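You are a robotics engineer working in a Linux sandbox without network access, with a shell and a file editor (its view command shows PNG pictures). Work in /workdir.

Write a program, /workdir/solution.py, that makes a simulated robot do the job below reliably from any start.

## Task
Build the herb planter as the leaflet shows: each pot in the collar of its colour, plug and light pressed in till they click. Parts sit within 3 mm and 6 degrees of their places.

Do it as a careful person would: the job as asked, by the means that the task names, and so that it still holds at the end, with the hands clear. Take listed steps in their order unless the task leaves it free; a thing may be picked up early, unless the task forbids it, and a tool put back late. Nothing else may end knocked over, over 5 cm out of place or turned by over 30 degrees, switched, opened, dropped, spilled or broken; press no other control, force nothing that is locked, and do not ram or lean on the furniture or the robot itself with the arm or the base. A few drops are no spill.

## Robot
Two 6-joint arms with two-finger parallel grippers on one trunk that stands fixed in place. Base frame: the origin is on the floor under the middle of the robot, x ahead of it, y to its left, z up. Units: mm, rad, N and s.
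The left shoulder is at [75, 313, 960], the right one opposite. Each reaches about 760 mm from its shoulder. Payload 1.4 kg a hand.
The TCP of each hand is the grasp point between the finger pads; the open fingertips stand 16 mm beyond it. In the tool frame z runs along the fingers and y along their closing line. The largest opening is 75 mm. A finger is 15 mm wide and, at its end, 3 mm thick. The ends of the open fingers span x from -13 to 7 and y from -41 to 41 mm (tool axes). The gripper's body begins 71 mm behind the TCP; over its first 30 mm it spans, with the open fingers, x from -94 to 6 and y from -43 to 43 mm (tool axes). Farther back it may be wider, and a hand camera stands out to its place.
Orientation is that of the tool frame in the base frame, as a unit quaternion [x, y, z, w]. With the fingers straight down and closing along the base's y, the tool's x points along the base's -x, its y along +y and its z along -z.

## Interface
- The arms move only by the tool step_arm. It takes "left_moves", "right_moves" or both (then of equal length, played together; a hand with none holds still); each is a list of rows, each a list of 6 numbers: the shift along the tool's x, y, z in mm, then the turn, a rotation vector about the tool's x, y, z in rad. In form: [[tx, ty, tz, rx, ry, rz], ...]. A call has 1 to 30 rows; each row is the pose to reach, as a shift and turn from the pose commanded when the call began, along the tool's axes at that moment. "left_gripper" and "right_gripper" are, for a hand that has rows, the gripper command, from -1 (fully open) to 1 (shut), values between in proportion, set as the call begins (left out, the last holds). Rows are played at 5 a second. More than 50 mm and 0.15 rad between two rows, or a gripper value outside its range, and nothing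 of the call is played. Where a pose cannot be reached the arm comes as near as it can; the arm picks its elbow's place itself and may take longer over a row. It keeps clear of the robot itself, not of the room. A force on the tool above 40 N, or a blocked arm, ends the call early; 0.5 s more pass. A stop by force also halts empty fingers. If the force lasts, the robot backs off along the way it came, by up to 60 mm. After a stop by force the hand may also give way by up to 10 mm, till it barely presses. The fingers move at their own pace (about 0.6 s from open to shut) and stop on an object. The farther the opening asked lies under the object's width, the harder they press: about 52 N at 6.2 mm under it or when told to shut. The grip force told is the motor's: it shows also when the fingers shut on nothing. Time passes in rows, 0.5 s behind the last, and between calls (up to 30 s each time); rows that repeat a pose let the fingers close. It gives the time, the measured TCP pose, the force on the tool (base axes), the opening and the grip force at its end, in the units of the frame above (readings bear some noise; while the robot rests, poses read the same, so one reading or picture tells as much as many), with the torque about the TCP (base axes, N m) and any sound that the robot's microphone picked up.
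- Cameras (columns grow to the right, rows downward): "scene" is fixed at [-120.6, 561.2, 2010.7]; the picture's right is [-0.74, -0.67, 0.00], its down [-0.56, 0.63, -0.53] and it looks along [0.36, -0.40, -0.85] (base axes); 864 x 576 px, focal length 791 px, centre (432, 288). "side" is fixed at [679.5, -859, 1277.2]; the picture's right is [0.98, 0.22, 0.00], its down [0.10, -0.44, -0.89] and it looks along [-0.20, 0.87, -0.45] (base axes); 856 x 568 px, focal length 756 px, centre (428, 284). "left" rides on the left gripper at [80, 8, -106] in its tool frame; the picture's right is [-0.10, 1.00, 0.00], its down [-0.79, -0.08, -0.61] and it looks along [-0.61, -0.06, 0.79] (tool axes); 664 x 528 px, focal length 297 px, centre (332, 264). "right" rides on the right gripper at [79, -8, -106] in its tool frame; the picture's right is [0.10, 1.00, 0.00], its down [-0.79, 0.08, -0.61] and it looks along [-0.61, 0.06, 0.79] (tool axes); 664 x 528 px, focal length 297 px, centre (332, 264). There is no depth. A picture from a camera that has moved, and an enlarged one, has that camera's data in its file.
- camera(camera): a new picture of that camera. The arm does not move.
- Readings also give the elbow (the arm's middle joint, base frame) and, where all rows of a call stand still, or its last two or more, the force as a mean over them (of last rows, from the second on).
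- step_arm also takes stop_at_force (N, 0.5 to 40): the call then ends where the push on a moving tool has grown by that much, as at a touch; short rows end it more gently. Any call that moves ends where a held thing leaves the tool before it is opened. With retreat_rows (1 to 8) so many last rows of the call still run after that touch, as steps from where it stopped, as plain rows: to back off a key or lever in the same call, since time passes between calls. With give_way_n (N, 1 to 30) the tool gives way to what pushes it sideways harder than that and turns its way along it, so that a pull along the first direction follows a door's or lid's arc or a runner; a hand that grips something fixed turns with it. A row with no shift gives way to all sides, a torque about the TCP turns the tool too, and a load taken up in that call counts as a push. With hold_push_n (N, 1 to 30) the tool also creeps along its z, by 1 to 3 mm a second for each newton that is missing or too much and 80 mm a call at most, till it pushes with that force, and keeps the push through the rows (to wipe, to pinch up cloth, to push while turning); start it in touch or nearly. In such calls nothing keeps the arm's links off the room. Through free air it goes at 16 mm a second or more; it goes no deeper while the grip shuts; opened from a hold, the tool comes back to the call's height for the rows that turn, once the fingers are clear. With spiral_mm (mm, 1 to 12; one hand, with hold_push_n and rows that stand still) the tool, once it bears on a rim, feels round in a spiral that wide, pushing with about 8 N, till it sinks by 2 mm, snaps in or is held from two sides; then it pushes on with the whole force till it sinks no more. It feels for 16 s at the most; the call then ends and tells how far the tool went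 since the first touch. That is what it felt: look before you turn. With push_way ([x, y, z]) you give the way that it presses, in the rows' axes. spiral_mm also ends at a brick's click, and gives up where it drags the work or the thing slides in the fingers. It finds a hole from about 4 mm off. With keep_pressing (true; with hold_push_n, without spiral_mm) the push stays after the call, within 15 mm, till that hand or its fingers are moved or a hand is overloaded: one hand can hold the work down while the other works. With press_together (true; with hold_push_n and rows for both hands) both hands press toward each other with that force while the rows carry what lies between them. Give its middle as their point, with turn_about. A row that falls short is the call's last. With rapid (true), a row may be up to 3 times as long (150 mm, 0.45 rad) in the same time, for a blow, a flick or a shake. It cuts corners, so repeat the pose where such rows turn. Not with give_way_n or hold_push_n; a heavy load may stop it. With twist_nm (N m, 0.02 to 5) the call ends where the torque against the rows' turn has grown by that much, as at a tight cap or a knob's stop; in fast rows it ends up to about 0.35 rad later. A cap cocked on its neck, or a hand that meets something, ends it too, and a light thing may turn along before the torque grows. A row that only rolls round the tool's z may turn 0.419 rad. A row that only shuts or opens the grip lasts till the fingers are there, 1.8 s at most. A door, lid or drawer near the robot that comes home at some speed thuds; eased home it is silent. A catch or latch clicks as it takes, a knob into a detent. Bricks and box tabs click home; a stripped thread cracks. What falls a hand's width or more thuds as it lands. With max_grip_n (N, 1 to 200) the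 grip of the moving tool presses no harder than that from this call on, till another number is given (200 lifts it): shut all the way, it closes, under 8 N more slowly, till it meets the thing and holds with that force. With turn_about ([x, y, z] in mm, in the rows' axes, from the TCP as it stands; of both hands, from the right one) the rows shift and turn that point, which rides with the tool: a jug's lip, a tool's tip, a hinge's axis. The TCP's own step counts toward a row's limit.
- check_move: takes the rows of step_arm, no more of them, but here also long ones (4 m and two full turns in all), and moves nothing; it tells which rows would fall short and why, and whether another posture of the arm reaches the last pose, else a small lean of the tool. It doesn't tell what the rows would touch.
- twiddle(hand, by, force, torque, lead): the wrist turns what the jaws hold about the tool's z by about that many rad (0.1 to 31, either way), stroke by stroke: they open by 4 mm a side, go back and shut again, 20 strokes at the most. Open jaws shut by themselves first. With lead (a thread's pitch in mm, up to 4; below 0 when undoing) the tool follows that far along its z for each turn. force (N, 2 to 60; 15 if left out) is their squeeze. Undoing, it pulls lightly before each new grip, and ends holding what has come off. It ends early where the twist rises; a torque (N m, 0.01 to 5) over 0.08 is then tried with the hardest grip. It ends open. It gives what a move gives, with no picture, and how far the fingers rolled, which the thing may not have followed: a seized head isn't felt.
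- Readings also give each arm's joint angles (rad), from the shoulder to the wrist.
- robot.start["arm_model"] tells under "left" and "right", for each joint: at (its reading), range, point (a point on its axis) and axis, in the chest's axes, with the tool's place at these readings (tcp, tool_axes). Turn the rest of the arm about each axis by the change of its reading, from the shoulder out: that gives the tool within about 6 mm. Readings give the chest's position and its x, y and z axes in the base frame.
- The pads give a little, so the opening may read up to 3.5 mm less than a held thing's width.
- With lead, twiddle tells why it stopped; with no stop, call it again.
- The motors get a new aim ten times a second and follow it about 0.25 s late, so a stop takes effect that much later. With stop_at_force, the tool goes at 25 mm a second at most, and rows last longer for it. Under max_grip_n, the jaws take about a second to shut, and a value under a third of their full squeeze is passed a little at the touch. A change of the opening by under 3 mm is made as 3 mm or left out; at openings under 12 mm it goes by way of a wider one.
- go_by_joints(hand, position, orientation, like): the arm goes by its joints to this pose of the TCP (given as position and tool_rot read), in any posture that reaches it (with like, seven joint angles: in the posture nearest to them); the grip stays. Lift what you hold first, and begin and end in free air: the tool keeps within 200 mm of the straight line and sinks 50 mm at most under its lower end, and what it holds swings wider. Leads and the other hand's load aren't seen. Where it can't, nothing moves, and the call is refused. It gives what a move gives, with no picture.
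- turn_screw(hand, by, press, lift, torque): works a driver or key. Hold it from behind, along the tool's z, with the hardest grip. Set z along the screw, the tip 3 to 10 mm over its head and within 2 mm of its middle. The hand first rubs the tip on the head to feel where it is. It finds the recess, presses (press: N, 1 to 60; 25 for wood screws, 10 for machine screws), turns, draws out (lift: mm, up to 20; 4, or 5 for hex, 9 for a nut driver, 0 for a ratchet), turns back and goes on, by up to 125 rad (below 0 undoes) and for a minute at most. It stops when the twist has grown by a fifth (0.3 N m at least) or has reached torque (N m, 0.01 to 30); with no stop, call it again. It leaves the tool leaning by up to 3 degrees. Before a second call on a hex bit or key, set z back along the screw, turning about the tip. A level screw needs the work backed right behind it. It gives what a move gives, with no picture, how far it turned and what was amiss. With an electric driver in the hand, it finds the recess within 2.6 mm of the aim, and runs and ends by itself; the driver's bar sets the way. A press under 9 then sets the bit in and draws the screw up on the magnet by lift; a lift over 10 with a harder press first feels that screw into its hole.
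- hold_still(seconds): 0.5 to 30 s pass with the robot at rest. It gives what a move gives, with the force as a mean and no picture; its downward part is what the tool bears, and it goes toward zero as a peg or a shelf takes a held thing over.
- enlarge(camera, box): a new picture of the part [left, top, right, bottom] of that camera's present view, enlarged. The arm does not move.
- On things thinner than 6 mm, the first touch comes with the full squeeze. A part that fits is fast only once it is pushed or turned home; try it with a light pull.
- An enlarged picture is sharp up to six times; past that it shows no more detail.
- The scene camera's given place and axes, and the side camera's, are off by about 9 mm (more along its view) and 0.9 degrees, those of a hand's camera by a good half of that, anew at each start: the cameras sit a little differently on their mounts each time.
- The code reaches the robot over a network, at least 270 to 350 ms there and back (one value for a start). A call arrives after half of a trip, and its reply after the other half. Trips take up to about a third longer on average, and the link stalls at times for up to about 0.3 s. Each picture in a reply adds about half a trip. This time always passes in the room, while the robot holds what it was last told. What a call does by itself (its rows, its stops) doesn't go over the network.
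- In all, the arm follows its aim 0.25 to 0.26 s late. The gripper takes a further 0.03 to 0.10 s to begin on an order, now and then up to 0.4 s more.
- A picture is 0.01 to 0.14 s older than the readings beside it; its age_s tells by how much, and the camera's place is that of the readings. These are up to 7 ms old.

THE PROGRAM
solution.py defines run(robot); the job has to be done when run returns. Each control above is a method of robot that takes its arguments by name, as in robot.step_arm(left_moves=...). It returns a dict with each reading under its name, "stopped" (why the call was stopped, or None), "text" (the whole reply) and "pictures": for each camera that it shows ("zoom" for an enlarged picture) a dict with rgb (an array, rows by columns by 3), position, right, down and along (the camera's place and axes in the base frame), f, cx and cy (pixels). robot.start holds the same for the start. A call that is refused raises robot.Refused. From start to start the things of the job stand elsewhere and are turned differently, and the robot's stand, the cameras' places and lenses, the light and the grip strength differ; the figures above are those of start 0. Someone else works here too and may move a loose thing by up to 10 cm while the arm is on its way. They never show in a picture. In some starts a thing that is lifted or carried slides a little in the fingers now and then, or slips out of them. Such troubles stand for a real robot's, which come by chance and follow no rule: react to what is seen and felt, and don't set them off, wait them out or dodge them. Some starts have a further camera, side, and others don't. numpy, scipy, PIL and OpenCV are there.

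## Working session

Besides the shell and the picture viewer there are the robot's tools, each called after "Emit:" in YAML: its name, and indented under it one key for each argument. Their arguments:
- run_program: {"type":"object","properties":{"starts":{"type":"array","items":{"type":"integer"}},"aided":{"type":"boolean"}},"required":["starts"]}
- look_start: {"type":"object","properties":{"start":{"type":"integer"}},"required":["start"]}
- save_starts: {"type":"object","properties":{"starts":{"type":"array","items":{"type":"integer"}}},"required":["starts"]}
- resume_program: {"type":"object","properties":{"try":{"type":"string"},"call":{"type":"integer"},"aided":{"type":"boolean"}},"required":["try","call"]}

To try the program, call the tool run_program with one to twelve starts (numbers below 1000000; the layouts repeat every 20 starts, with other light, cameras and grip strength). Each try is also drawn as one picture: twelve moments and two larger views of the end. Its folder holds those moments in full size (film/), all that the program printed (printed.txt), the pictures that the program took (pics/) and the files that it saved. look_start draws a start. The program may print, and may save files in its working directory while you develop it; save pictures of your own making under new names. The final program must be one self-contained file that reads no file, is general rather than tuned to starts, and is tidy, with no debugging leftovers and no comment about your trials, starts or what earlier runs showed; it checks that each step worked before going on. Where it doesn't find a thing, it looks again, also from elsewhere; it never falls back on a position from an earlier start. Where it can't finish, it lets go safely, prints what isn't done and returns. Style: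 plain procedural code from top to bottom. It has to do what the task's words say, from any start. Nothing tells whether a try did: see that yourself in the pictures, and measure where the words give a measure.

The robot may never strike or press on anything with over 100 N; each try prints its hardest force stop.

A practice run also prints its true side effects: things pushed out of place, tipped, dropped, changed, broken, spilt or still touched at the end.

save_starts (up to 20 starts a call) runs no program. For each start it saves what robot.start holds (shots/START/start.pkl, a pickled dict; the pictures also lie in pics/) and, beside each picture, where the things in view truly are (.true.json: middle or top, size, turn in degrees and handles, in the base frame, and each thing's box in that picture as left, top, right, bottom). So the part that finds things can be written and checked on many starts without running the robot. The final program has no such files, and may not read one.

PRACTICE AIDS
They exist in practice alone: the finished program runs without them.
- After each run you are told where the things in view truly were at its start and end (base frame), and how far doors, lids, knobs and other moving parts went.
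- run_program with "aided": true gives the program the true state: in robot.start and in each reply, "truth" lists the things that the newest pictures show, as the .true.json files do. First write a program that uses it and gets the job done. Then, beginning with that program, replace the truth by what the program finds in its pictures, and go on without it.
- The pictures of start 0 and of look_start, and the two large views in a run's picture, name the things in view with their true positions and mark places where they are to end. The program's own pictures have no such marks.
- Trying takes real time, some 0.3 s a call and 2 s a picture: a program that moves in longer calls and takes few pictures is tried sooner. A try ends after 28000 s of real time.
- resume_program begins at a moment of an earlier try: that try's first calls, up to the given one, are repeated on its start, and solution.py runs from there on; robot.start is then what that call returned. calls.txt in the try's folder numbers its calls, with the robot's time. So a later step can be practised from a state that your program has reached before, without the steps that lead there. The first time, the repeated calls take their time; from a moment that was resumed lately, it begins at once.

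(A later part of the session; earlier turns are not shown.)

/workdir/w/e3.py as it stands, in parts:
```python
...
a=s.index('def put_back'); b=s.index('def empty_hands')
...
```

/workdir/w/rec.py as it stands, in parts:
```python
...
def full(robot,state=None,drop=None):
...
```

Emit:
run_program:
  starts: [80,81,82,83,84,85,86,87,88,89,90,91]

```text
start 80: the program ran to its end; ended at 1455 s after 616 calls; force stops 0; side effects: none; picture: runs/041_start80/film.png
truly, at the start (base frame, mm): pot deck middle [550.0, 175.0, 780.0], turned 0.0 degrees; basil net pot middle [430.0, -400.0, 791.0], turned -90.0 degrees; thyme net pot middle [425.0, 280.0, 791.0], turned -90.0 degrees; chive net pot middle [430.0, -315.0, 791.0], turned -90.0 degrees; parsley net pot middle [510.0, 280.0, 791.0], turned -90.0 degrees; water gauge middle [585.0, 280.0, 806.0], turned -90.0 degrees; filler plug middle [505.0, -320.0, 772.0], turned -90.0 degrees; planter light middle [597.0, -360.0, 851.0], turned -90.0 degrees
truly, at the end (base frame, mm): pot deck middle [576.0, -70.0, 830.0], turned -90.0 degrees; basil net pot middle [576.0, 55.0, 822.0], turned -15.0 degrees; thyme net pot middle [577.0, -10.0, 822.0], turned -158.0 degrees; chive net pot middle [577.0, -75.0, 822.0], turned -45.0 degrees; parsley net pot middle [577.0, -140.0, 822.0], turned -112.0 degrees; water gauge middle [598.0, -203.0, 831.0], turned -158.0 degrees; filler plug middle [557.0, -203.0, 835.0], turned -90.0 degrees; planter light middle [602.0, -70.0, 887.0], turned -90.0 degrees
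truly, parts that move: nutcracker lever turns from -95 (shut) to 0 (open) degrees: -95 at the start, -95 to -95 on the way, -95 at the end
The planter is built.

start 81: the program ran to its end; ended at 487 s after 214 calls; force stops 0; side effects: none; picture: runs/041_start81/film.png
truly, at the start (base frame, mm): pot deck middle [550.0, 175.0, 780.0], turned 0.0 degrees; basil net pot middle [430.0, -400.0, 791.0], turned -90.0 degrees; thyme net pot middle [425.0, 280.0, 791.0], turned -90.0 degrees; chive net pot middle [430.0, -315.0, 791.0], turned -90.0 degrees; parsley net pot middle [510.0, 280.0, 791.0], turned -90.0 degrees; water gauge middle [585.0, 280.0, 806.0], turned -90.0 degrees; filler plug middle [505.0, -320.0, 772.0], turned -90.0 degrees; planter light middle [597.0, -360.0, 851.0], turned -90.0 degrees
truly, at the end (base frame, mm): pot deck middle [579.0, -70.0, 830.0], turned -90.0 degrees; basil net pot middle [430.0, -400.0, 791.0], turned -90.0 degrees; thyme net pot middle [425.0, 280.0, 791.0], turned -90.0 degrees; chive net pot middle [430.0, -315.0, 791.0], turned -90.0 degrees; parsley net pot middle [510.0, 280.0, 791.0], turned -90.0 degrees; water gauge middle [585.0, 280.0, 806.0], turned -90.0 degrees; filler plug middle [505.0, -320.0, 772.0], turned -90.0 degrees; planter light middle [597.0, -360.0, 851.0], turned -90.0 degrees
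truly, parts that move: hand coffee mill crank turns from 0 (shut) to 360 (open) degrees: 0 at the start, 0 to 0 on the way, 0 at the end; hand coffee mill drawer slides from 0 (shut) to 75 (open) mm: 0 at the start, 0 to 0 on the way, 0 at the end
Trouble: the parsley pot is not where it was
Trouble: the parsley pot is not where it was
Trouble: the parsley pot is not where it was
Trouble: the parsley pot is not where it was
Trouble: the parsley pot is not where it was
Not done: parsley pot, chive pot, thyme pot, basil pot, gauge, plug, light

start 82: the program ran to its end; ended at 1504 s after 650 calls; force stops 0; side effects: none; picture: runs/041_start82/film.png
truly, at the start (base frame, mm): pot deck middle [550.0, 175.0, 780.0], turned 0.0 degrees; basil net pot middle [430.0, -400.0, 791.0], turned -90.0 degrees; thyme net pot middle [425.0, 280.0, 791.0], turned -90.0 degrees; chive net pot middle [430.0, -315.0, 791.0], turned -90.0 degrees; parsley net pot middle [510.0, 280.0, 791.0], turned -90.0 degrees; water gauge middle [585.0, 280.0, 806.0], turned -90.0 degrees; filler plug middle [505.0, -320.0, 772.0], turned -90.0 degrees; planter light middle [597.0, -360.0, 851.0], turned -90.0 degrees
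truly, at the end (base frame, mm): pot deck middle [579.0, -71.0, 830.0], turned -90.0 degrees; basil net pot middle [579.0, 54.0, 822.0], turned -60.0 degrees; thyme net pot middle [579.0, -12.0, 822.0], turned -91.0 degrees; chive net pot middle [579.0, -77.0, 822.0], turned -45.0 degrees; parsley net pot middle [578.0, -141.0, 822.0], turned -104.0 degrees; water gauge middle [599.0, -204.0, 831.0], turned -149.0 degrees; filler plug middle [559.0, -204.0, 835.0], turned -90.0 degrees; planter light middle [605.0, -71.0, 887.0], turned -90.0 degrees
truly, parts that move: nutcracker lever turns from -95 (shut) to 0 (open) degrees: -95 at the start, -95 to -95 on the way, -95 at the end
The planter is built.

start 83: the program ran to its end; ended at 1524 s after 644 calls; force stops 0; side effects: none; picture: runs/041_start83/film.png
truly, at the start (base frame, mm): pot deck middle [550.0, 175.0, 780.0], turned 0.0 degrees; basil net pot middle [430.0, -400.0, 791.0], turned -90.0 degrees; thyme net pot middle [425.0, 280.0, 791.0], turned -90.0 degrees; chive net pot middle [430.0, -315.0, 791.0], turned -90.0 degrees; parsley net pot middle [510.0, 280.0, 791.0], turned -90.0 degrees; water gauge middle [585.0, 280.0, 806.0], turned -90.0 degrees; filler plug middle [505.0, -320.0, 772.0], turned -90.0 degrees; planter light middle [597.0, -360.0, 851.0], turned -90.0 degrees
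truly, at the end (base frame, mm): pot deck middle [580.0, -70.0, 830.0], turned -90.0 degrees; basil net pot middle [580.0, 55.0, 822.0], turned 4.0 degrees; thyme net pot middle [580.0, -10.0, 822.0], turned -159.0 degrees; chive net pot middle [580.0, -74.0, 822.0], turned -37.0 degrees; parsley net pot middle [580.0, -139.0, 822.0], turned -149.0 degrees; water gauge middle [601.0, -202.0, 831.0], turned -158.0 degrees; filler plug middle [561.0, -203.0, 835.0], turned -91.0 degrees; planter light middle [605.0, -70.0, 887.0], turned -90.0 degrees
truly, parts that move: nutcracker lever turns from -95 (shut) to 0 (open) degrees: -95 at the start, -95 to -95 on the way, -95 at the end
The planter is built.

start 84: the program ran to its end; ended at 1456 s after 628 calls; force stops 0; side effects: none; picture: runs/041_start84/film.png
truly, at the start (base frame, mm): pot deck middle [550.0, 175.0, 780.0], turned 0.0 degrees; basil net pot middle [430.0, -400.0, 791.0], turned -90.0 degrees; thyme net pot middle [425.0, 280.0, 791.0], turned -90.0 degrees; chive net pot middle [430.0, -315.0, 791.0], turned -90.0 degrees; parsley net pot middle [510.0, 280.0, 791.0], turned -90.0 degrees; water gauge middle [585.0, 280.0, 806.0], turned -90.0 degrees; filler plug middle [505.0, -320.0, 772.0], turned -90.0 degrees; planter light middle [597.0, -360.0, 851.0], turned -90.0 degrees; planter board middle [550.0, -70.0, 778.0], turned -90.0 degrees; herb trough middle [590.0, -70.0, 796.0], turned -90.0 degrees
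truly, at the end (base frame, mm): pot deck middle [580.0, -72.0, 830.0], turned -90.0 degrees; basil net pot middle [580.0, 53.0, 822.0], turned -59.0 degrees; thyme net pot middle [580.0, -12.0, 822.0], turned -152.0 degrees; chive net pot middle [579.0, -77.0, 822.0], turned -37.0 degrees; parsley net pot middle [580.0, -142.0, 822.0], turned -135.0 degrees; water gauge middle [601.0, -205.0, 831.0], turned -156.0 degrees; filler plug middle [561.0, -205.0, 835.0], turned -90.0 degrees; planter light middle [605.0, -71.0, 887.0], turned -90.0 degrees
truly, parts that move: nutcracker lever turns from -95 (shut) to 0 (open) degrees: -95 at the start, -95 to -95 on the way, -95 at the end
The planter is built.

start 85: the program ran to its end; ended at 1580 s after 680 calls; force stops 0; side effects: none; picture: runs/041_start85/film.png
truly, at the start (base frame, mm): pot deck middle [550.0, 175.0, 780.0], turned 0.0 degrees; basil net pot middle [430.0, -400.0, 791.0], turned -90.0 degrees; thyme net pot middle [425.0, 280.0, 791.0], turned -90.0 degrees; chive net pot middle [430.0, -315.0, 791.0], turned -90.0 degrees; parsley net pot middle [510.0, 280.0, 791.0], turned -90.0 degrees; water gauge middle [585.0, 280.0, 806.0], turned -90.0 degrees; filler plug middle [505.0, -320.0, 772.0], turned -90.0 degrees; planter light middle [597.0, -360.0, 851.0], turned -90.0 degrees
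truly, at the end (base frame, mm): pot deck middle [580.0, -71.0, 830.0], turned -90.0 degrees; basil net pot middle [580.0, 54.0, 822.0], turned -8.0 degrees; thyme net pot middle [579.0, -11.0, 822.0], turned -159.0 degrees; chive net pot middle [580.0, -76.0, 822.0], turned -23.0 degrees; parsley net pot middle [579.0, -141.0, 822.0], turned -142.0 degrees; water gauge middle [600.0, -204.0, 831.0], turned -159.0 degrees; filler plug middle [560.0, -204.0, 835.0], turned -90.0 degrees; planter light middle [604.0, -70.0, 887.0], turned -90.0 degrees
truly, parts that move: nutcracker lever turns from -95 (shut) to 0 (open) degrees: -95 at the start, -95 to -95 on the way, -95 at the end
The planter is built.

start 86: the program ran to its end; ended at 721 s after 317 calls; force stops 0; side effects: none; picture: runs/041_start86/film.png
truly, at the start (base frame, mm): pot deck middle [550.0, 175.0, 780.0], turned 0.0 degrees; basil net pot middle [430.0, -400.0, 791.0], turned -90.0 degrees; thyme net pot middle [425.0, 280.0, 791.0], turned -90.0 degrees; chive net pot middle [430.0, -315.0, 791.0], turned -90.0 degrees; parsley net pot middle [510.0, 280.0, 791.0], turned -90.0 degrees; water gauge middle [585.0, 280.0, 806.0], turned -90.0 degrees; filler plug middle [505.0, -320.0, 772.0], turned -90.0 degrees; planter light middle [597.0, -360.0, 851.0], turned -90.0 degrees
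truly, at the end (base frame, mm): pot deck middle [581.0, -69.0, 830.0], turned -90.0 degrees; basil net pot middle [430.0, -400.0, 791.0], turned -90.0 degrees; thyme net pot middle [425.0, 280.0, 791.0], turned -90.0 degrees; chive net pot middle [430.0, -315.0, 791.0], turned -90.0 degrees; parsley net pot middle [466.0, 412.0, 780.0], turned 127.0 degrees; water gauge middle [585.0, 280.0, 806.0], turned -90.0 degrees; filler plug middle [505.0, -320.0, 772.0], turned -90.0 degrees; planter light middle [597.0, -360.0, 851.0], turned -90.0 degrees
truly, parts that move: hand coffee mill crank turns from 0 (shut) to 360 (open) degrees: 0 at the start, 0 to 0 on the way, 0 at the end
Trouble: the left arm fell short: stopped in row 9 (left hand): the held thing left the tool; the commanded pose is now the measured one
Trouble: not found: parsley pot
Trouble: not found: parsley pot
Trouble: not found: parsley pot
Trouble: not found: parsley pot
Trouble: not found: parsley pot
Not done: parsley pot, chive pot, thyme pot, basil pot, gauge, plug, light

start 87: the program ran to its end; ended at 1532 s after 629 calls; force stops 0; side effects: none; picture: runs/041_start87/film.png
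truly, at the start (base frame, mm): pot deck middle [550.0, 175.0, 780.0], turned 0.0 degrees; basil net pot middle [430.0, -400.0, 791.0], turned -90.0 degrees; thyme net pot middle [425.0, 280.0, 791.0], turned -90.0 degrees; chive net pot middle [430.0, -315.0, 791.0], turned -90.0 degrees; parsley net pot middle [510.0, 280.0, 791.0], turned -90.0 degrees; water gauge middle [585.0, 280.0, 806.0], turned -90.0 degrees; filler plug middle [505.0, -320.0, 772.0], turned -90.0 degrees; planter light middle [597.0, -360.0, 851.0], turned -90.0 degrees; planter board middle [550.0, -70.0, 778.0], turned -90.0 degrees; herb trough middle [590.0, -70.0, 796.0], turned -90.0 degrees
truly, at the end (base frame, mm): pot deck middle [580.0, -71.0, 830.0], turned -90.0 degrees; basil net pot middle [579.0, 54.0, 822.0], turned -8.0 degrees; thyme net pot middle [580.0, -11.0, 822.0], turned -158.0 degrees; chive net pot middle [581.0, -75.0, 822.0], turned -44.0 degrees; parsley net pot middle [581.0, -141.0, 822.0], turned -136.0 degrees; water gauge middle [602.0, -204.0, 831.0], turned -159.0 degrees; filler plug middle [560.0, -204.0, 835.0], turned -91.0 degrees; planter light middle [605.0, -70.0, 887.0], turned -90.0 degrees
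truly, parts that move: nutcracker lever turns from -95 (shut) to 0 (open) degrees: -95 at the start, -95 to -95 on the way, -95 at the end
The planter is built.

start 88: the program ran to its end; ended at 1545 s after 650 calls; force stops 0; side effects: none; picture: runs/041_start88/film.png
truly, at the start (base frame, mm): pot deck middle [550.0, 175.0, 780.0], turned 0.0 degrees; basil net pot middle [430.0, -400.0, 791.0], turned -90.0 degrees; thyme net pot middle [425.0, 280.0, 791.0], turned -90.0 degrees; chive net pot middle [430.0, -315.0, 791.0], turned -90.0 degrees; parsley net pot middle [510.0, 280.0, 791.0], turned -90.0 degrees; water gauge middle [585.0, 280.0, 806.0], turned -90.0 degrees; filler plug middle [505.0, -320.0, 772.0], turned -90.0 degrees; planter light middle [597.0, -360.0, 851.0], turned -90.0 degrees; planter board middle [550.0, -70.0, 778.0], turned -90.0 degrees
truly, at the end (base frame, mm): pot deck middle [580.0, -72.0, 830.0], turned -90.0 degrees; basil net pot middle [579.0, 53.0, 822.0], turned 0.0 degrees; thyme net pot middle [580.0, -12.0, 822.0], turned -75.0 degrees; chive net pot middle [580.0, -77.0, 822.0], turned -43.0 degrees; parsley net pot middle [580.0, -141.0, 822.0], turned -115.0 degrees; water gauge middle [600.0, -205.0, 831.0], turned -157.0 degrees; filler plug middle [560.0, -205.0, 835.0], turned -91.0 degrees; planter light middle [605.0, -71.0, 887.0], turned -90.0 degrees
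truly, parts that move: nutcracker lever turns from -95 (shut) to 0 (open) degrees: -95 at the start, -95 to -95 on the way, -95 at the end
Trouble: the deck is not where it was
The planter is built.

start 89: the program ran to its end; ended at 1381 s after 606 calls; force stops 0; side effects: none; picture: runs/041_start89/film.png
truly, at the start (base frame, mm): pot deck middle [550.0, 175.0, 780.0], turned 0.0 degrees; basil net pot middle [430.0, -400.0, 791.0], turned -90.0 degrees; thyme net pot middle [425.0, 280.0, 791.0], turned -90.0 degrees; chive net pot middle [430.0, -315.0, 791.0], turned -90.0 degrees; parsley net pot middle [510.0, 280.0, 791.0], turned -90.0 degrees; water gauge middle [585.0, 280.0, 806.0], turned -90.0 degrees; filler plug middle [505.0, -320.0, 772.0], turned -90.0 degrees; planter light middle [597.0, -360.0, 851.0], turned -90.0 degrees
truly, at the end (base frame, mm): pot deck middle [578.0, -70.0, 830.0], turned -90.0 degrees; basil net pot middle [577.0, 55.0, 822.0], turned 17.0 degrees; thyme net pot middle [578.0, -11.0, 822.0], turned -142.0 degrees; chive net pot middle [579.0, -76.0, 822.0], turned -52.0 degrees; parsley net pot middle [580.0, -140.0, 822.0], turned -104.0 degrees; water gauge middle [601.0, -203.0, 831.0], turned -157.0 degrees; filler plug middle [559.0, -203.0, 835.0], turned -90.0 degrees; planter light middle [603.0, -70.0, 887.0], turned -90.0 degrees
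truly, parts that move: nutcracker lever turns from -95 (shut) to 0 (open) degrees: -95 at the start, -95 to -95 on the way, -95 at the end
The planter is built.

start 90: the program ran to its end; ended at 1375 s after 590 calls; force stops 0; side effects: none; picture: runs/041_start90/film.png
truly, at the start (base frame, mm): pot deck middle [550.0, 175.0, 780.0], turned 0.0 degrees; basil net pot middle [430.0, -400.0, 791.0], turned -90.0 degrees; thyme net pot middle [425.0, 280.0, 791.0], turned -90.0 degrees; chive net pot middle [430.0, -315.0, 791.0], turned -90.0 degrees; parsley net pot middle [510.0, 280.0, 791.0], turned -90.0 degrees; water gauge middle [585.0, 280.0, 806.0], turned -90.0 degrees; filler plug middle [505.0, -320.0, 772.0], turned -90.0 degrees; planter light middle [597.0, -360.0, 851.0], turned -90.0 degrees; planter board middle [550.0, -70.0, 778.0], turned -90.0 degrees; herb trough middle [590.0, -70.0, 796.0], turned -90.0 degrees
truly, at the end (base frame, mm): pot deck middle [580.0, -70.0, 830.0], turned -90.0 degrees; basil net pot middle [579.0, 56.0, 822.0], turned -60.0 degrees; thyme net pot middle [579.0, -10.0, 822.0], turned -164.0 degrees; chive net pot middle [580.0, -75.0, 822.0], turned -45.0 degrees; parsley net pot middle [580.0, -140.0, 822.0], turned -157.0 degrees; water gauge middle [601.0, -202.0, 831.0], turned -157.0 degrees; filler plug middle [560.0, -203.0, 835.0], turned -150.0 degrees; planter light middle [605.0, -70.0, 887.0], turned -90.0 degrees
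truly, parts that move: nutcracker lever turns from -95 (shut) to 0 (open) degrees: -95 at the start, -95 to -95 on the way, -95 at the end
Trouble: the plug is not where it was
The planter is built.

start 91: the program ran to its end; ended at 1500 s after 650 calls; force stops 0; side effects: none; picture: runs/041_start91/film.png
truly, at the start (base frame, mm): pot deck middle [550.0, 175.0, 780.0], turned 0.0 degrees; basil net pot middle [430.0, -400.0, 791.0], turned -90.0 degrees; thyme net pot middle [425.0, 280.0, 791.0], turned -90.0 degrees; chive net pot middle [430.0, -315.0, 791.0], turned -90.0 degrees; parsley net pot middle [510.0, 280.0, 791.0], turned -90.0 degrees; water gauge middle [585.0, 280.0, 806.0], turned -90.0 degrees; filler plug middle [505.0, -320.0, 772.0], turned -90.0 degrees; planter light middle [597.0, -360.0, 851.0], turned -90.0 degrees
truly, at the end (base frame, mm): pot deck middle [580.0, -71.0, 830.0], turned -90.0 degrees; basil net pot middle [580.0, 54.0, 822.0], turned -59.0 degrees; thyme net pot middle [580.0, -11.0, 822.0], turned -83.0 degrees; chive net pot middle [580.0, -76.0, 822.0], turned -83.0 degrees; parsley net pot middle [580.0, -142.0, 822.0], turned -120.0 degrees; water gauge middle [600.0, -204.0, 831.0], turned -156.0 degrees; filler plug middle [560.0, -204.0, 835.0], turned -90.0 degrees; planter light middle [605.0, -71.0, 887.0], turned -90.0 degrees
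truly, parts that move: nutcracker lever turns from -95 (shut) to 0 (open) degrees: -95 at the start, -95 to -95 on the way, -95 at the end
Trouble: the chive pot is not where it was
The planter is built.
```

View /workdir/runs/041_start81/film.png

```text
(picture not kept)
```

```bash
cd /workdir; rm -rf runs/017_* runs/019_* runs/022_* runs/027_* runs/029_*/rec.pkl runs/029_*/pics; ls runs/041_start81 runs/041_start81/pics | head -30; ls runs/041_start81/pics | wc -l; sed -n 60,130p runs/041_start81/calls.txt | cut -c1-140
```

```text
runs/041_start81:
calls.txt
film
film.png
pics
printed.txt
solution.py

runs/041_start81/pics:
000_left.json
000_left.png
000_right.json
000_right.png
000_scene.json
000_scene.png
000_side.json
000_side.png
004_scene.json
004_scene.png
005_zoom.json
005_zoom.png
006_zoom.json
006_zoom.png
009_zoom.json
009_zoom.png
012_zoom.json
012_zoom.png
016_zoom.json
016_zoom.png
017_zoom.json
240
60 160.1 s enlarge
61 160.6 s enlarge
62 161.2 s enlarge
63 161.7 s enlarge
64 165.7 s step_arm
65 168.3 s step_arm
66 173.6 s step_arm
67 173.9 s enlarge
68 174.4 s enlarge
69 175.0 s enlarge
70 175.5 s enlarge
71 182.8 s step_arm
72 186.5 s step_arm
73 186.9 s enlarge
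74 187.4 s enlarge
75 188.0 s camera
76 188.5 s camera
77 189.0 s camera
78 196.3 s step_arm
79 199.1 s step_arm
80 203.6 s step_arm
81 204.0 s enlarge
82 204.5 s enlarge
83 209.6 s step_arm
84 213.1 s step_arm
85 213.4 s enlarge
86 214.0 s enlarge
87 218.5 s step_arm
88 222.0 s step_arm
89 225.4 s step_arm
90 225.8 s enlarge
91 229.8 s step_arm
92 232.4 s step_arm
93 236.1 s step_arm
94 239.8 s step_arm
95 243.2 s step_arm
96 243.6 s enlarge
97 244.1 s enlarge
98 250.5 s step_arm
99 255.2 s step_arm
100 258.6 s step_arm
101 262.1 s step_arm
102 262.4 s enlarge
103 263.0 s enlarge
104 263.5 s enlarge
105 264.1 s enlarge
106 269.9 s step_arm
107 273.4 s step_arm
108 273.7 s enlarge
109 274.2 s enlarge
110 274.8 s enlarge
111 275.3 s enlarge
112 283.9 s step_arm
113 285.1 s step_arm
114 285.5 s enlarge
115 286.0 s enlarge
116 286.6 s enlarge
117 287.1 s enlarge
118 292.4 s step_arm
119 295.9 s step_arm
120 296.2 s enlarge
121 296.8 s enlarge
122 297.3 s enlarge
123 297.8 s enlarge
124 302.9 s step_arm
125 306.4 s step_arm
126 306.7 s enlarge
127 307.2 s enlarge
128 307.8 s enlarge
129 308.3 s enlarge
130 313.6 s step_arm
```

```bash
cd /workdir; sed -n 150,215p runs/041_start81/calls.txt | awk '{printf "%s %s %s; ",$1,$2,$4}'; python - <<'E'
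import cv2,glob,json,numpy as np
fs=sorted(glob.glob('runs/041_start81/pics/*.png'))[-22:]
print([f.split('/')[-1] for f in fs])
ims=[cv2.resize(cv2.imread(f),(432,300)) for f in fs[-12:]]
for im,f in zip(ims,fs[-12:]): cv2.putText(im,f.split('/')[-1],(5,20),0,.6,(0,255,255),2)
cv2.imwrite('w/a.png',np.vstack([np.hstack(ims[i:i+3]) for i in range(0,12,3)]))
E
```

```text
150 348.6 enlarge; 151 349.1 enlarge; 152 349.6 enlarge; 153 355.6 step_arm; 154 361.0 step_arm; 155 361.4 enlarge; 156 361.9 enlarge; 157 362.4 camera; 158 363.0 camera; 159 363.5 camera; 160 368.8 step_arm; 161 371.3 step_arm; 162 377.0 step_arm; 163 377.4 enlarge; 164 377.9 enlarge; 165 384.3 step_arm; 166 386.5 step_arm; 167 386.9 enlarge; 168 387.4 enlarge; 169 388.0 camera; 170 388.5 camera; 171 389.0 camera; 172 394.5 step_arm; 173 397.0 step_arm; 174 402.3 step_arm; 175 402.6 enlarge; 176 403.2 enlarge; 177 409.3 step_arm; 178 411.6 step_arm; 179 411.9 enlarge; 180 412.4 enlarge; 181 413.0 camera; 182 413.5 camera; 183 414.0 camera; 184 419.6 step_arm; 185 422.1 step_arm; 186 427.2 step_arm; 187 427.6 enlarge; 188 428.1 enlarge; 189 433.9 step_arm; 190 436.1 step_arm; 191 436.5 enlarge; 192 437.0 enlarge; 193 437.6 camera; 194 438.1 camera; 195 438.6 camera; 196 444.7 step_arm; 197 447.2 step_arm; 198 452.7 step_arm; 199 453.0 enlarge; 200 453.6 enlarge; 201 459.8 step_arm; 202 462.1 step_arm; 203 462.5 enlarge; 204 463.0 enlarge; 205 463.5 camera; 206 464.1 camera; 207 464.6 camera; 208 471.1 step_arm; 209 473.6 step_arm; 210 478.3 step_arm; 211 478.7 enlarge; 212 479.2 enlarge; 213 484.8 step_arm; 214 487.0 step_arm; ['211_zoom.png', '214_zoom.png', '215_zoom.png', '216_left.png', '217_right.png', '218_side.png', '223_zoom.png', '224_zoom.png', '227_zoom.png', '228_zoom.png', '229_left.png', '230_right.png',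 '231_side.png', '236_zoom.png', '237_zoom.png', '240_zoom.png', '241_zoom.png', '242_left.png', '243_right.png', '244_side.png', '249_zoom.png', '250_zoom.png']
```

View /workdir/w/a.png

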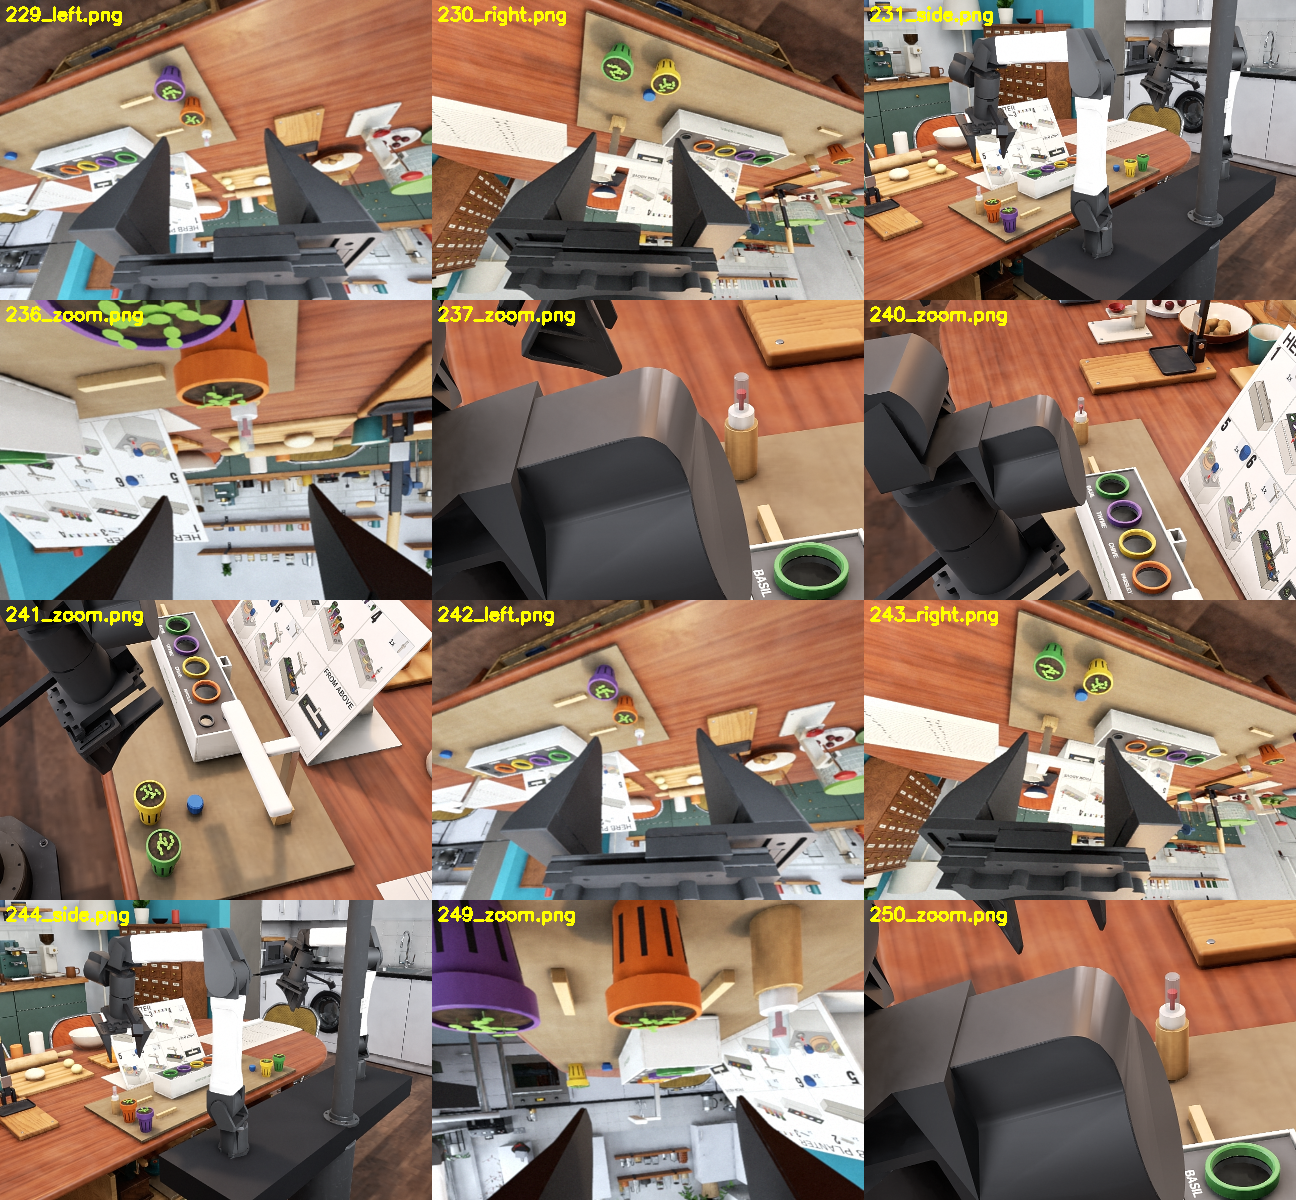

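View /workdir/runs/041_start86/film.png

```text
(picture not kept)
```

```bash
cd /workdir; cat > solution.py <<'E'
import sys; sys.path.insert(0,'/workdir/w')
import rec
def run(robot): rec.full(robot)
E
cat w/r6.py; cat w/f2.py; cat w/f3.py; cat w/sh.py
```

```text
import sys,time
from rec import *
from sol import *
TRUE={'trough':(0,30),'deck':(-245,0),'basil pot':(330,-120),'chive pot':(245,-120),'thyme pot':(-350,-125),'parsley pot':(-350,-40),'plug':(250,-45),'gauge':(-350,35),'light':(290,85.5)}
def rep(tag,sh=None):
    o=[]
    for n,t in TRUE.items():
        if not is_known(n): o.append(f'{n[:3]}:--'); continue
        e=np.linalg.norm((inverse(where('board'))@where(n))[:2,3]-t)
        o.append(f'{n[:3]}:{e:.0f}'+(f'/{share(n,sh[n])*100:.0f}' if sh and n in sh else ''))
    print(tag,' '.join(o),flush=True)
for run in sys.argv[1:]:
    t=time.time(); L=load(f'/workdir/runs/{run}/rec.pkl'); start_world(L[0][2]); it=iter(L[1:])
    def nxt(cam):
        for m,k,r in it:
            if m=='step_arm': take_readings(r); continue
            assert k['camera']==cam,(k,cam)
            return dict(r['pictures']['zoom' if m=='enlarge' else cam],camera=cam)
    assert find_board(nxt('scene'))
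    P=[nxt('scene'),nxt('scene')]
    for p in P: fit([p],anchors(),4)
    for n in STANDING: find(P,n)
    rep(run[4:]+' s',fit(P,anchors()) if 0 else None)
    for h in SIDES: fit([nxt(h)],[h])
    for k in range(3):
        P=[nxt('scene'),nxt('scene')]+[nxt(c) for c in cameras() if c!='scene']
        M=[fit([p],anchors(),4) for p in P]; M={n:sum(m[n] for m in M) for n in M[0]}
        for n in STANDING:
            if n not in M or is_gone(M[n]): print('   find',n,find(P,n))
        rep(f'   {k} {len(P)}',M)
        if all(is_known(n) for n in STANDING): break
    #print(time.time()-t)
import sys,rec,sol as S,numpy as np,time,cv2
from dbg import six,overlay
np.set_printoptions(precision=1,suppress=True,linewidth=200)
def setup(run,n,name,skip=0):
    L=rec.load(f'/workdir/runs/{run}/rec.pkl'); rec.load_state(f'/workdir/runs/{run}/state{n}.pkl'); P=[]
    for m,k,r in L[n+1:]:
        if m=='step_arm':
            if P and not skip: break
            if P: skip-=1; P=[]
            S.take_readings(r)
        else: P.append(dict(r['pictures']['zoom' if m=='enlarge' else k['camera']],camera=k['camera']))
    S.leave_holder(name); S.forget(name); P=P[:len(S.cameras())+1]
    for p in P: S.fit([p],S.anchors(),4)
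    return P
def crops(P,name,size=300):
    ims=[]; c=S.carried(S.where(name),(0,0,30 if name!='plug' else 10))
    for p in P:
        if not S.in_picture(p,c): continue
        px,d=S.pixels_of(p,c); z=size/(110*p['f']/d)
        im=cv2.warpAffine(p['rgb'],np.array([[z,0,size/2-z*px[0]],[0,z,size/2-z*px[1]]]),(size,size),flags=cv2.INTER_CUBIC)
        e=S.expected_edges(p,[name])
        if len(e['X']):
            noise=np.hypot(.3,.15*e['scale']); o,m,w=S.edge_candidates(p,e,3*noise+1.5); ok=((abs(o)<3*noise[:,None])&(m>.15)).any(1)
            for q,k in zip(e['pixel'],ok): cv2.circle(im,tuple(int(v) for v in (q-px)*z+size/2),2,(0,255,255) if k else (255,0,0),-1)
        cv2.putText(im,p['camera'],(3,14),0,.5,(255,255,0)); ims.append(im)
    return np.hstack((ims+[np.zeros((size,size,3),np.uint8)]*5)[:5])
CASES=[('039_start74',106,'parsley pot',527.3,264.1,-30),('039_start73',111,'parsley pot',542.3,244.2,-66),('039_start72',179,'chive pot',495,-302.7,48),('039_start75',111,'parsley pot',660,368,-150)]
if __name__=='__main__':
  rows=[]
  for run,n,name,x,y,h in CASES:
    P=setup(run,n,name)
    S.lay(name,S.FALLEN[name],S.upright(x,y,S.where('board')[2,3],h*S.DEG))
    if '75' in run: S.loosen(name,(0,8,8),(15,0,0))
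    m=S.fit(P,[name])[name]; print(run,m.tolist(),S.where(name)[:3,3],S.where(name)[:3,2]*100); rows.append(crops(P,name))
  cv2.imwrite('a.png',np.vstack(rows)[...,::-1])
from f2 import *
C=[('039_start70',174,'chive pot',470.9,-288.2),('039_start70',456,'gauge',534,251.6),('039_start71',140,'parsley pot',513.8,262),('039_start71',345,'thyme pot',528.5,281.8),('039_start72',179,'chive pot',495,-302.7),('039_start72',277,'chive pot',440.8,-101.7),('039_start72',426,'basil pot',455.4,-375),('039_start72',524,'gauge',537.5,249.7),('039_start73',111,'parsley pot',542.3,244.2),('039_start74',106,'parsley pot',527.3,264.1),('039_start75',111,'parsley pot',615,375),('039_start75',141,'parsley pot',615,375),('033_start56',223,'thyme pot',388,302),('039_start73',321,'chive pot',0,0)]
if len(sys.argv)>2: exec(sys.argv[2])
f=S.fit
for run,n,name,x,y in C[int(sys.argv[1])::2]:
    S.fit=f; P=setup(run,n,name); R=[]
    def fit(pics,names,*a):
        r=f(pics,names,*a); T=S.where(name); R.append((S.share(name,r[name]),T)); return r
    S.fit=fit; t=time.time(); ok=S.find(P,name,True)
    true=[(k,s) for k,(s,T) in enumerate(R) if np.hypot(T[0,3]-x,T[1,3]-y)<(12 if '75' in run else 5) and s>.3]
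    print(run[-2:],n,name[:3],ok and S.where(name)[:3,3],'true',' '.join(f'{k}:{s:.2f}' for k,s in true),'| false %.2f'%max([0]+[s for k,(s,T) in enumerate(R) if k not in dict(true)]),len(R),f'{time.time()-t:.0f}s',flush=True)
import sys,glob
from lm import *
run=sys.argv[1]; fs=[f for n in sys.argv[2].split(',') for f in sorted(glob.glob(f'/workdir/runs/{run}/ov/{n}*'))]
sheet('/workdir/w/a.png',[Image.open(f) for f in fs],int(sys.argv[3]) if len(sys.argv)>3 else 2,int(sys.argv[4]) if len(sys.argv)>4 else 640,[f.split('/')[-1] for f in fs])
```

```bash
cd /workdir; for f in runs/0[234]*/log.txt; do r=$(echo $f | cut -d/ -f2); grep -H "left the tool" $f | grep PRINT | cut -c1-60 | while read l; do n=$(echo "$l" | sed 's/.*:\[\([0-9]*\)\].*/\1/'); p=$(awk -F'[][]' -v n=$n '$2<=n' $f | grep PLAN | tail -1 | cut -c1-70); g=$(awk -F'[][]' -v n=$n '$2<=n' $f | grep " grip " | tail -1); echo "$r $n | $p | $g"; done; done; ls runs/0[234]*/log.txt | wc -l; grep -c . /dev/null; for f in runs/029*/log.txt runs/033*/log.txt; do grep -h "Trouble" $f | sed "s|^|$(echo $f | cut -d/ -f2) |" | cut -c1-110 | head -3; done
```

```text
029_start48 164 | [145] PLAN chive pot right head -1 lean 35 spin 53 to deck t 455 | [160]  grip r (0, 15) 50.0 11.7
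033_start56 223 | [205] PLAN thyme pot left head -37 lean 40 spin 7 to deck t 654 | [222]  grip l (0, 15) 50.0 14.0
033_start62 578 | [559] PLAN light right head 0 lean 57 spin 0 to trough t 1765 | [574]  grip r (0, 200) 19.6 53.5
039_start73 368 | [344] PLAN chive pot left at -6 | head -53 lean 45 | head -37 lean 45  | [367]  grip l (0, 7) 51.2 5.4
039_start75 111 | [90] PLAN parsley pot left at -0 | head -0 lean 55 | head -38 lean 55  | [106]  grip l (0, 7) 50.5 6.8
040_start57 322 | [300] PLAN chive pot right w51 | head 77 lean 34 top -92 | head 52 lea | [317]  grip r (0, 7) 50.2 5.7
44
0
029_start41 [509] PRINT Trouble: the right arm has no free way
029_start41 [583] PRINT Trouble: the right arm has no free way
029_start41 [653] PRINT Trouble: the right arm has no free way
029_start42 [380] PRINT Trouble: the left arm has no free way
029_start42 [443] PRINT Trouble: the left arm has no free way
029_start42 [524] PRINT Trouble: the gauge is not where it was
029_start43 [198] PRINT Trouble: the thyme pot is not where it was
029_start43 [485] PRINT Trouble: the light is not where it was
029_start43 [496] PRINT Trouble: the light is not where it was
029_start44 [494] PRINT Trouble: the light is not where it was
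029_start44 [537] PRINT Trouble: the light is not where it was
029_start44 [565] PRINT Trouble: not found: light
029_start45 [392] PRINT Trouble: the gauge is not where it was
029_start45 [394] PRINT Trouble: the right arm has no free way
029_start45 [396] PRINT Trouble: the right arm has no free way
029_start46 [344] PRINT Trouble: the left arm has no free way
029_start46 [568] PRINT Trouble: the light is not where it was
029_start46 [580] PRINT Trouble: the light is not where it was
029_start47 [450] PRINT Trouble: the right arm has no free way
029_start48 [164] PRINT Trouble: the right arm was stopped: stopped in row 7 (right hand): the held thing left
029_start48 [173] PRINT Trouble: the chive pot is not where it was
029_start48 [262] PRINT Trouble: the thyme pot is not where it was
029_start49 [505] PRINT Trouble: the light is not where it was
029_start49 [534] PRINT Trouble: the light is not where it was
029_start49 [563] PRINT Trouble: not found: light
029_start50 [213] PRINT Trouble: the thyme pot is not where it was
029_start51 [186] PRINT Trouble: not found: light
029_start51 [214] PRINT Trouble: not found: light
029_start51 [242] PRINT Trouble: not found: light
029_start52 [347] PRINT Trouble: the gauge is not where it was
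029_start52 [490] PRINT Trouble: the fingers did not meet the plug squarely
033_start56 [223] PRINT Trouble: the left arm fell short: stopped in row 12 (left hand): the held thing left t
033_start56 [250] PRINT Trouble: the thyme pot is not where it was
033_start56 [275] PRINT Trouble: the thyme pot is not where it was
033_start57 [84] PRINT Trouble: the deck is not where it was
033_start57 [117] PRINT Trouble: the deck is not where it was
033_start57 [132] PRINT Trouble: the deck is not where it was
033_start58 [594] PRINT Trouble: the light is not where it was
033_start59 [217] PRINT Trouble: the thyme pot is not where it was
033_start61 [86] PRINT Trouble: the deck is not where it was
033_start61 [111] PRINT Trouble: the deck is not where it was
033_start61 [144] PRINT Trouble: the deck is not where it was
033_start62 [578] PRINT Trouble: the right arm fell short: stopped in row 7 (right hand): the held thing left 
033_start68 [552] PRINT Trouble: the light is not where it was
```

Emit:
run_program:
  starts: [81,86]

```text
start 81: the program ran to its end; ended at 473 s after 201 calls; force stops 0; side effects: none; picture: runs/042_start81/film.png
truly, at the start (base frame, mm): pot deck middle [550.0, 175.0, 780.0], turned 0.0 degrees; basil net pot middle [430.0, -400.0, 791.0], turned -90.0 degrees; thyme net pot middle [425.0, 280.0, 791.0], turned -90.0 degrees; chive net pot middle [430.0, -315.0, 791.0], turned -90.0 degrees; parsley net pot middle [510.0, 280.0, 791.0], turned -90.0 degrees; water gauge middle [585.0, 280.0, 806.0], turned -90.0 degrees; filler plug middle [505.0, -320.0, 772.0], turned -90.0 degrees; planter light middle [597.0, -360.0, 851.0], turned -90.0 degrees
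truly, at the end (base frame, mm): pot deck middle [581.0, -69.0, 830.0], turned -90.0 degrees; basil net pot middle [430.0, -400.0, 791.0], turned -90.0 degrees; thyme net pot middle [425.0, 280.0, 791.0], turned -90.0 degrees; chive net pot middle [430.0, -315.0, 791.0], turned -90.0 degrees; parsley net pot middle [510.0, 280.0, 791.0], turned -90.0 degrees; water gauge middle [585.0, 280.0, 806.0], turned -90.0 degrees; filler plug middle [505.0, -320.0, 772.0], turned -90.0 degrees; planter light middle [597.0, -360.0, 851.0], turned -90.0 degrees
truly, parts that move: hand coffee mill crank turns from 0 (shut) to 360 (open) degrees: 0 at the start, 0 to 0 on the way, 0 at the end; hand coffee mill drawer slides from 0 (shut) to 75 (open) mm: 0 at the start, 0 to 0 on the way, 0 at the end; nutcracker lever turns from -95 (shut) to 0 (open) degrees: -95 at the start, -95 to -95 on the way, -95 at the end
[151] Trouble: the parsley pot is not where it was
[163] Trouble: the parsley pot is not where it was
[175] Trouble: the parsley pot is not where it was
[187] Trouble: the parsley pot is not where it was
[201] Not done: parsley pot, chive pot, thyme pot, basil pot, gauge, plug, light
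real s 525 cpu 71

start 86: the program ran to its end; ended at 733 s after 304 calls; force stops 0; side effects: none; picture: runs/042_start86/film.png
truly, at the start (base frame, mm): pot deck middle [550.0, 175.0, 780.0], turned 0.0 degrees; basil net pot middle [430.0, -400.0, 791.0], turned -90.0 degrees; thyme net pot middle [425.0, 280.0, 791.0], turned -90.0 degrees; chive net pot middle [430.0, -315.0, 791.0], turned -90.0 degrees; parsley net pot middle [510.0, 280.0, 791.0], turned -90.0 degrees; water gauge middle [585.0, 280.0, 806.0], turned -90.0 degrees; filler plug middle [505.0, -320.0, 772.0], turned -90.0 degrees; planter light middle [597.0, -360.0, 851.0], turned -90.0 degrees
truly, at the end (base frame, mm): pot deck middle [581.0, -70.0, 830.0], turned -90.0 degrees; basil net pot middle [430.0, -400.0, 791.0], turned -90.0 degrees; thyme net pot middle [425.0, 280.0, 791.0], turned -90.0 degrees; chive net pot middle [430.0, -315.0, 791.0], turned -90.0 degrees; parsley net pot middle [486.0, 284.0, 795.0], turned -94.0 degrees; water gauge middle [585.0, 280.0, 806.0], turned -90.0 degrees; filler plug middle [505.0, -320.0, 772.0], turned -90.0 degrees; planter light middle [597.0, -360.0, 851.0], turned -90.0 degrees
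truly, parts that move: hand coffee mill crank turns from 0 (shut) to 360 (open) degrees: 0 at the start, 0 to 0 on the way, 0 at the end
[160] Trouble: the left arm fell short: stopped in row 13 (left hand): the held thing left the tool; the commanded pose is now the measured one
[190] Trouble: not found: parsley pot
[218] Trouble: not found: parsley pot
[246] Trouble: not found: parsley pot
[304] Not done: parsley pot, chive pot, thyme pot, basil pot, gauge, plug, light
real s 792 cpu 184
```

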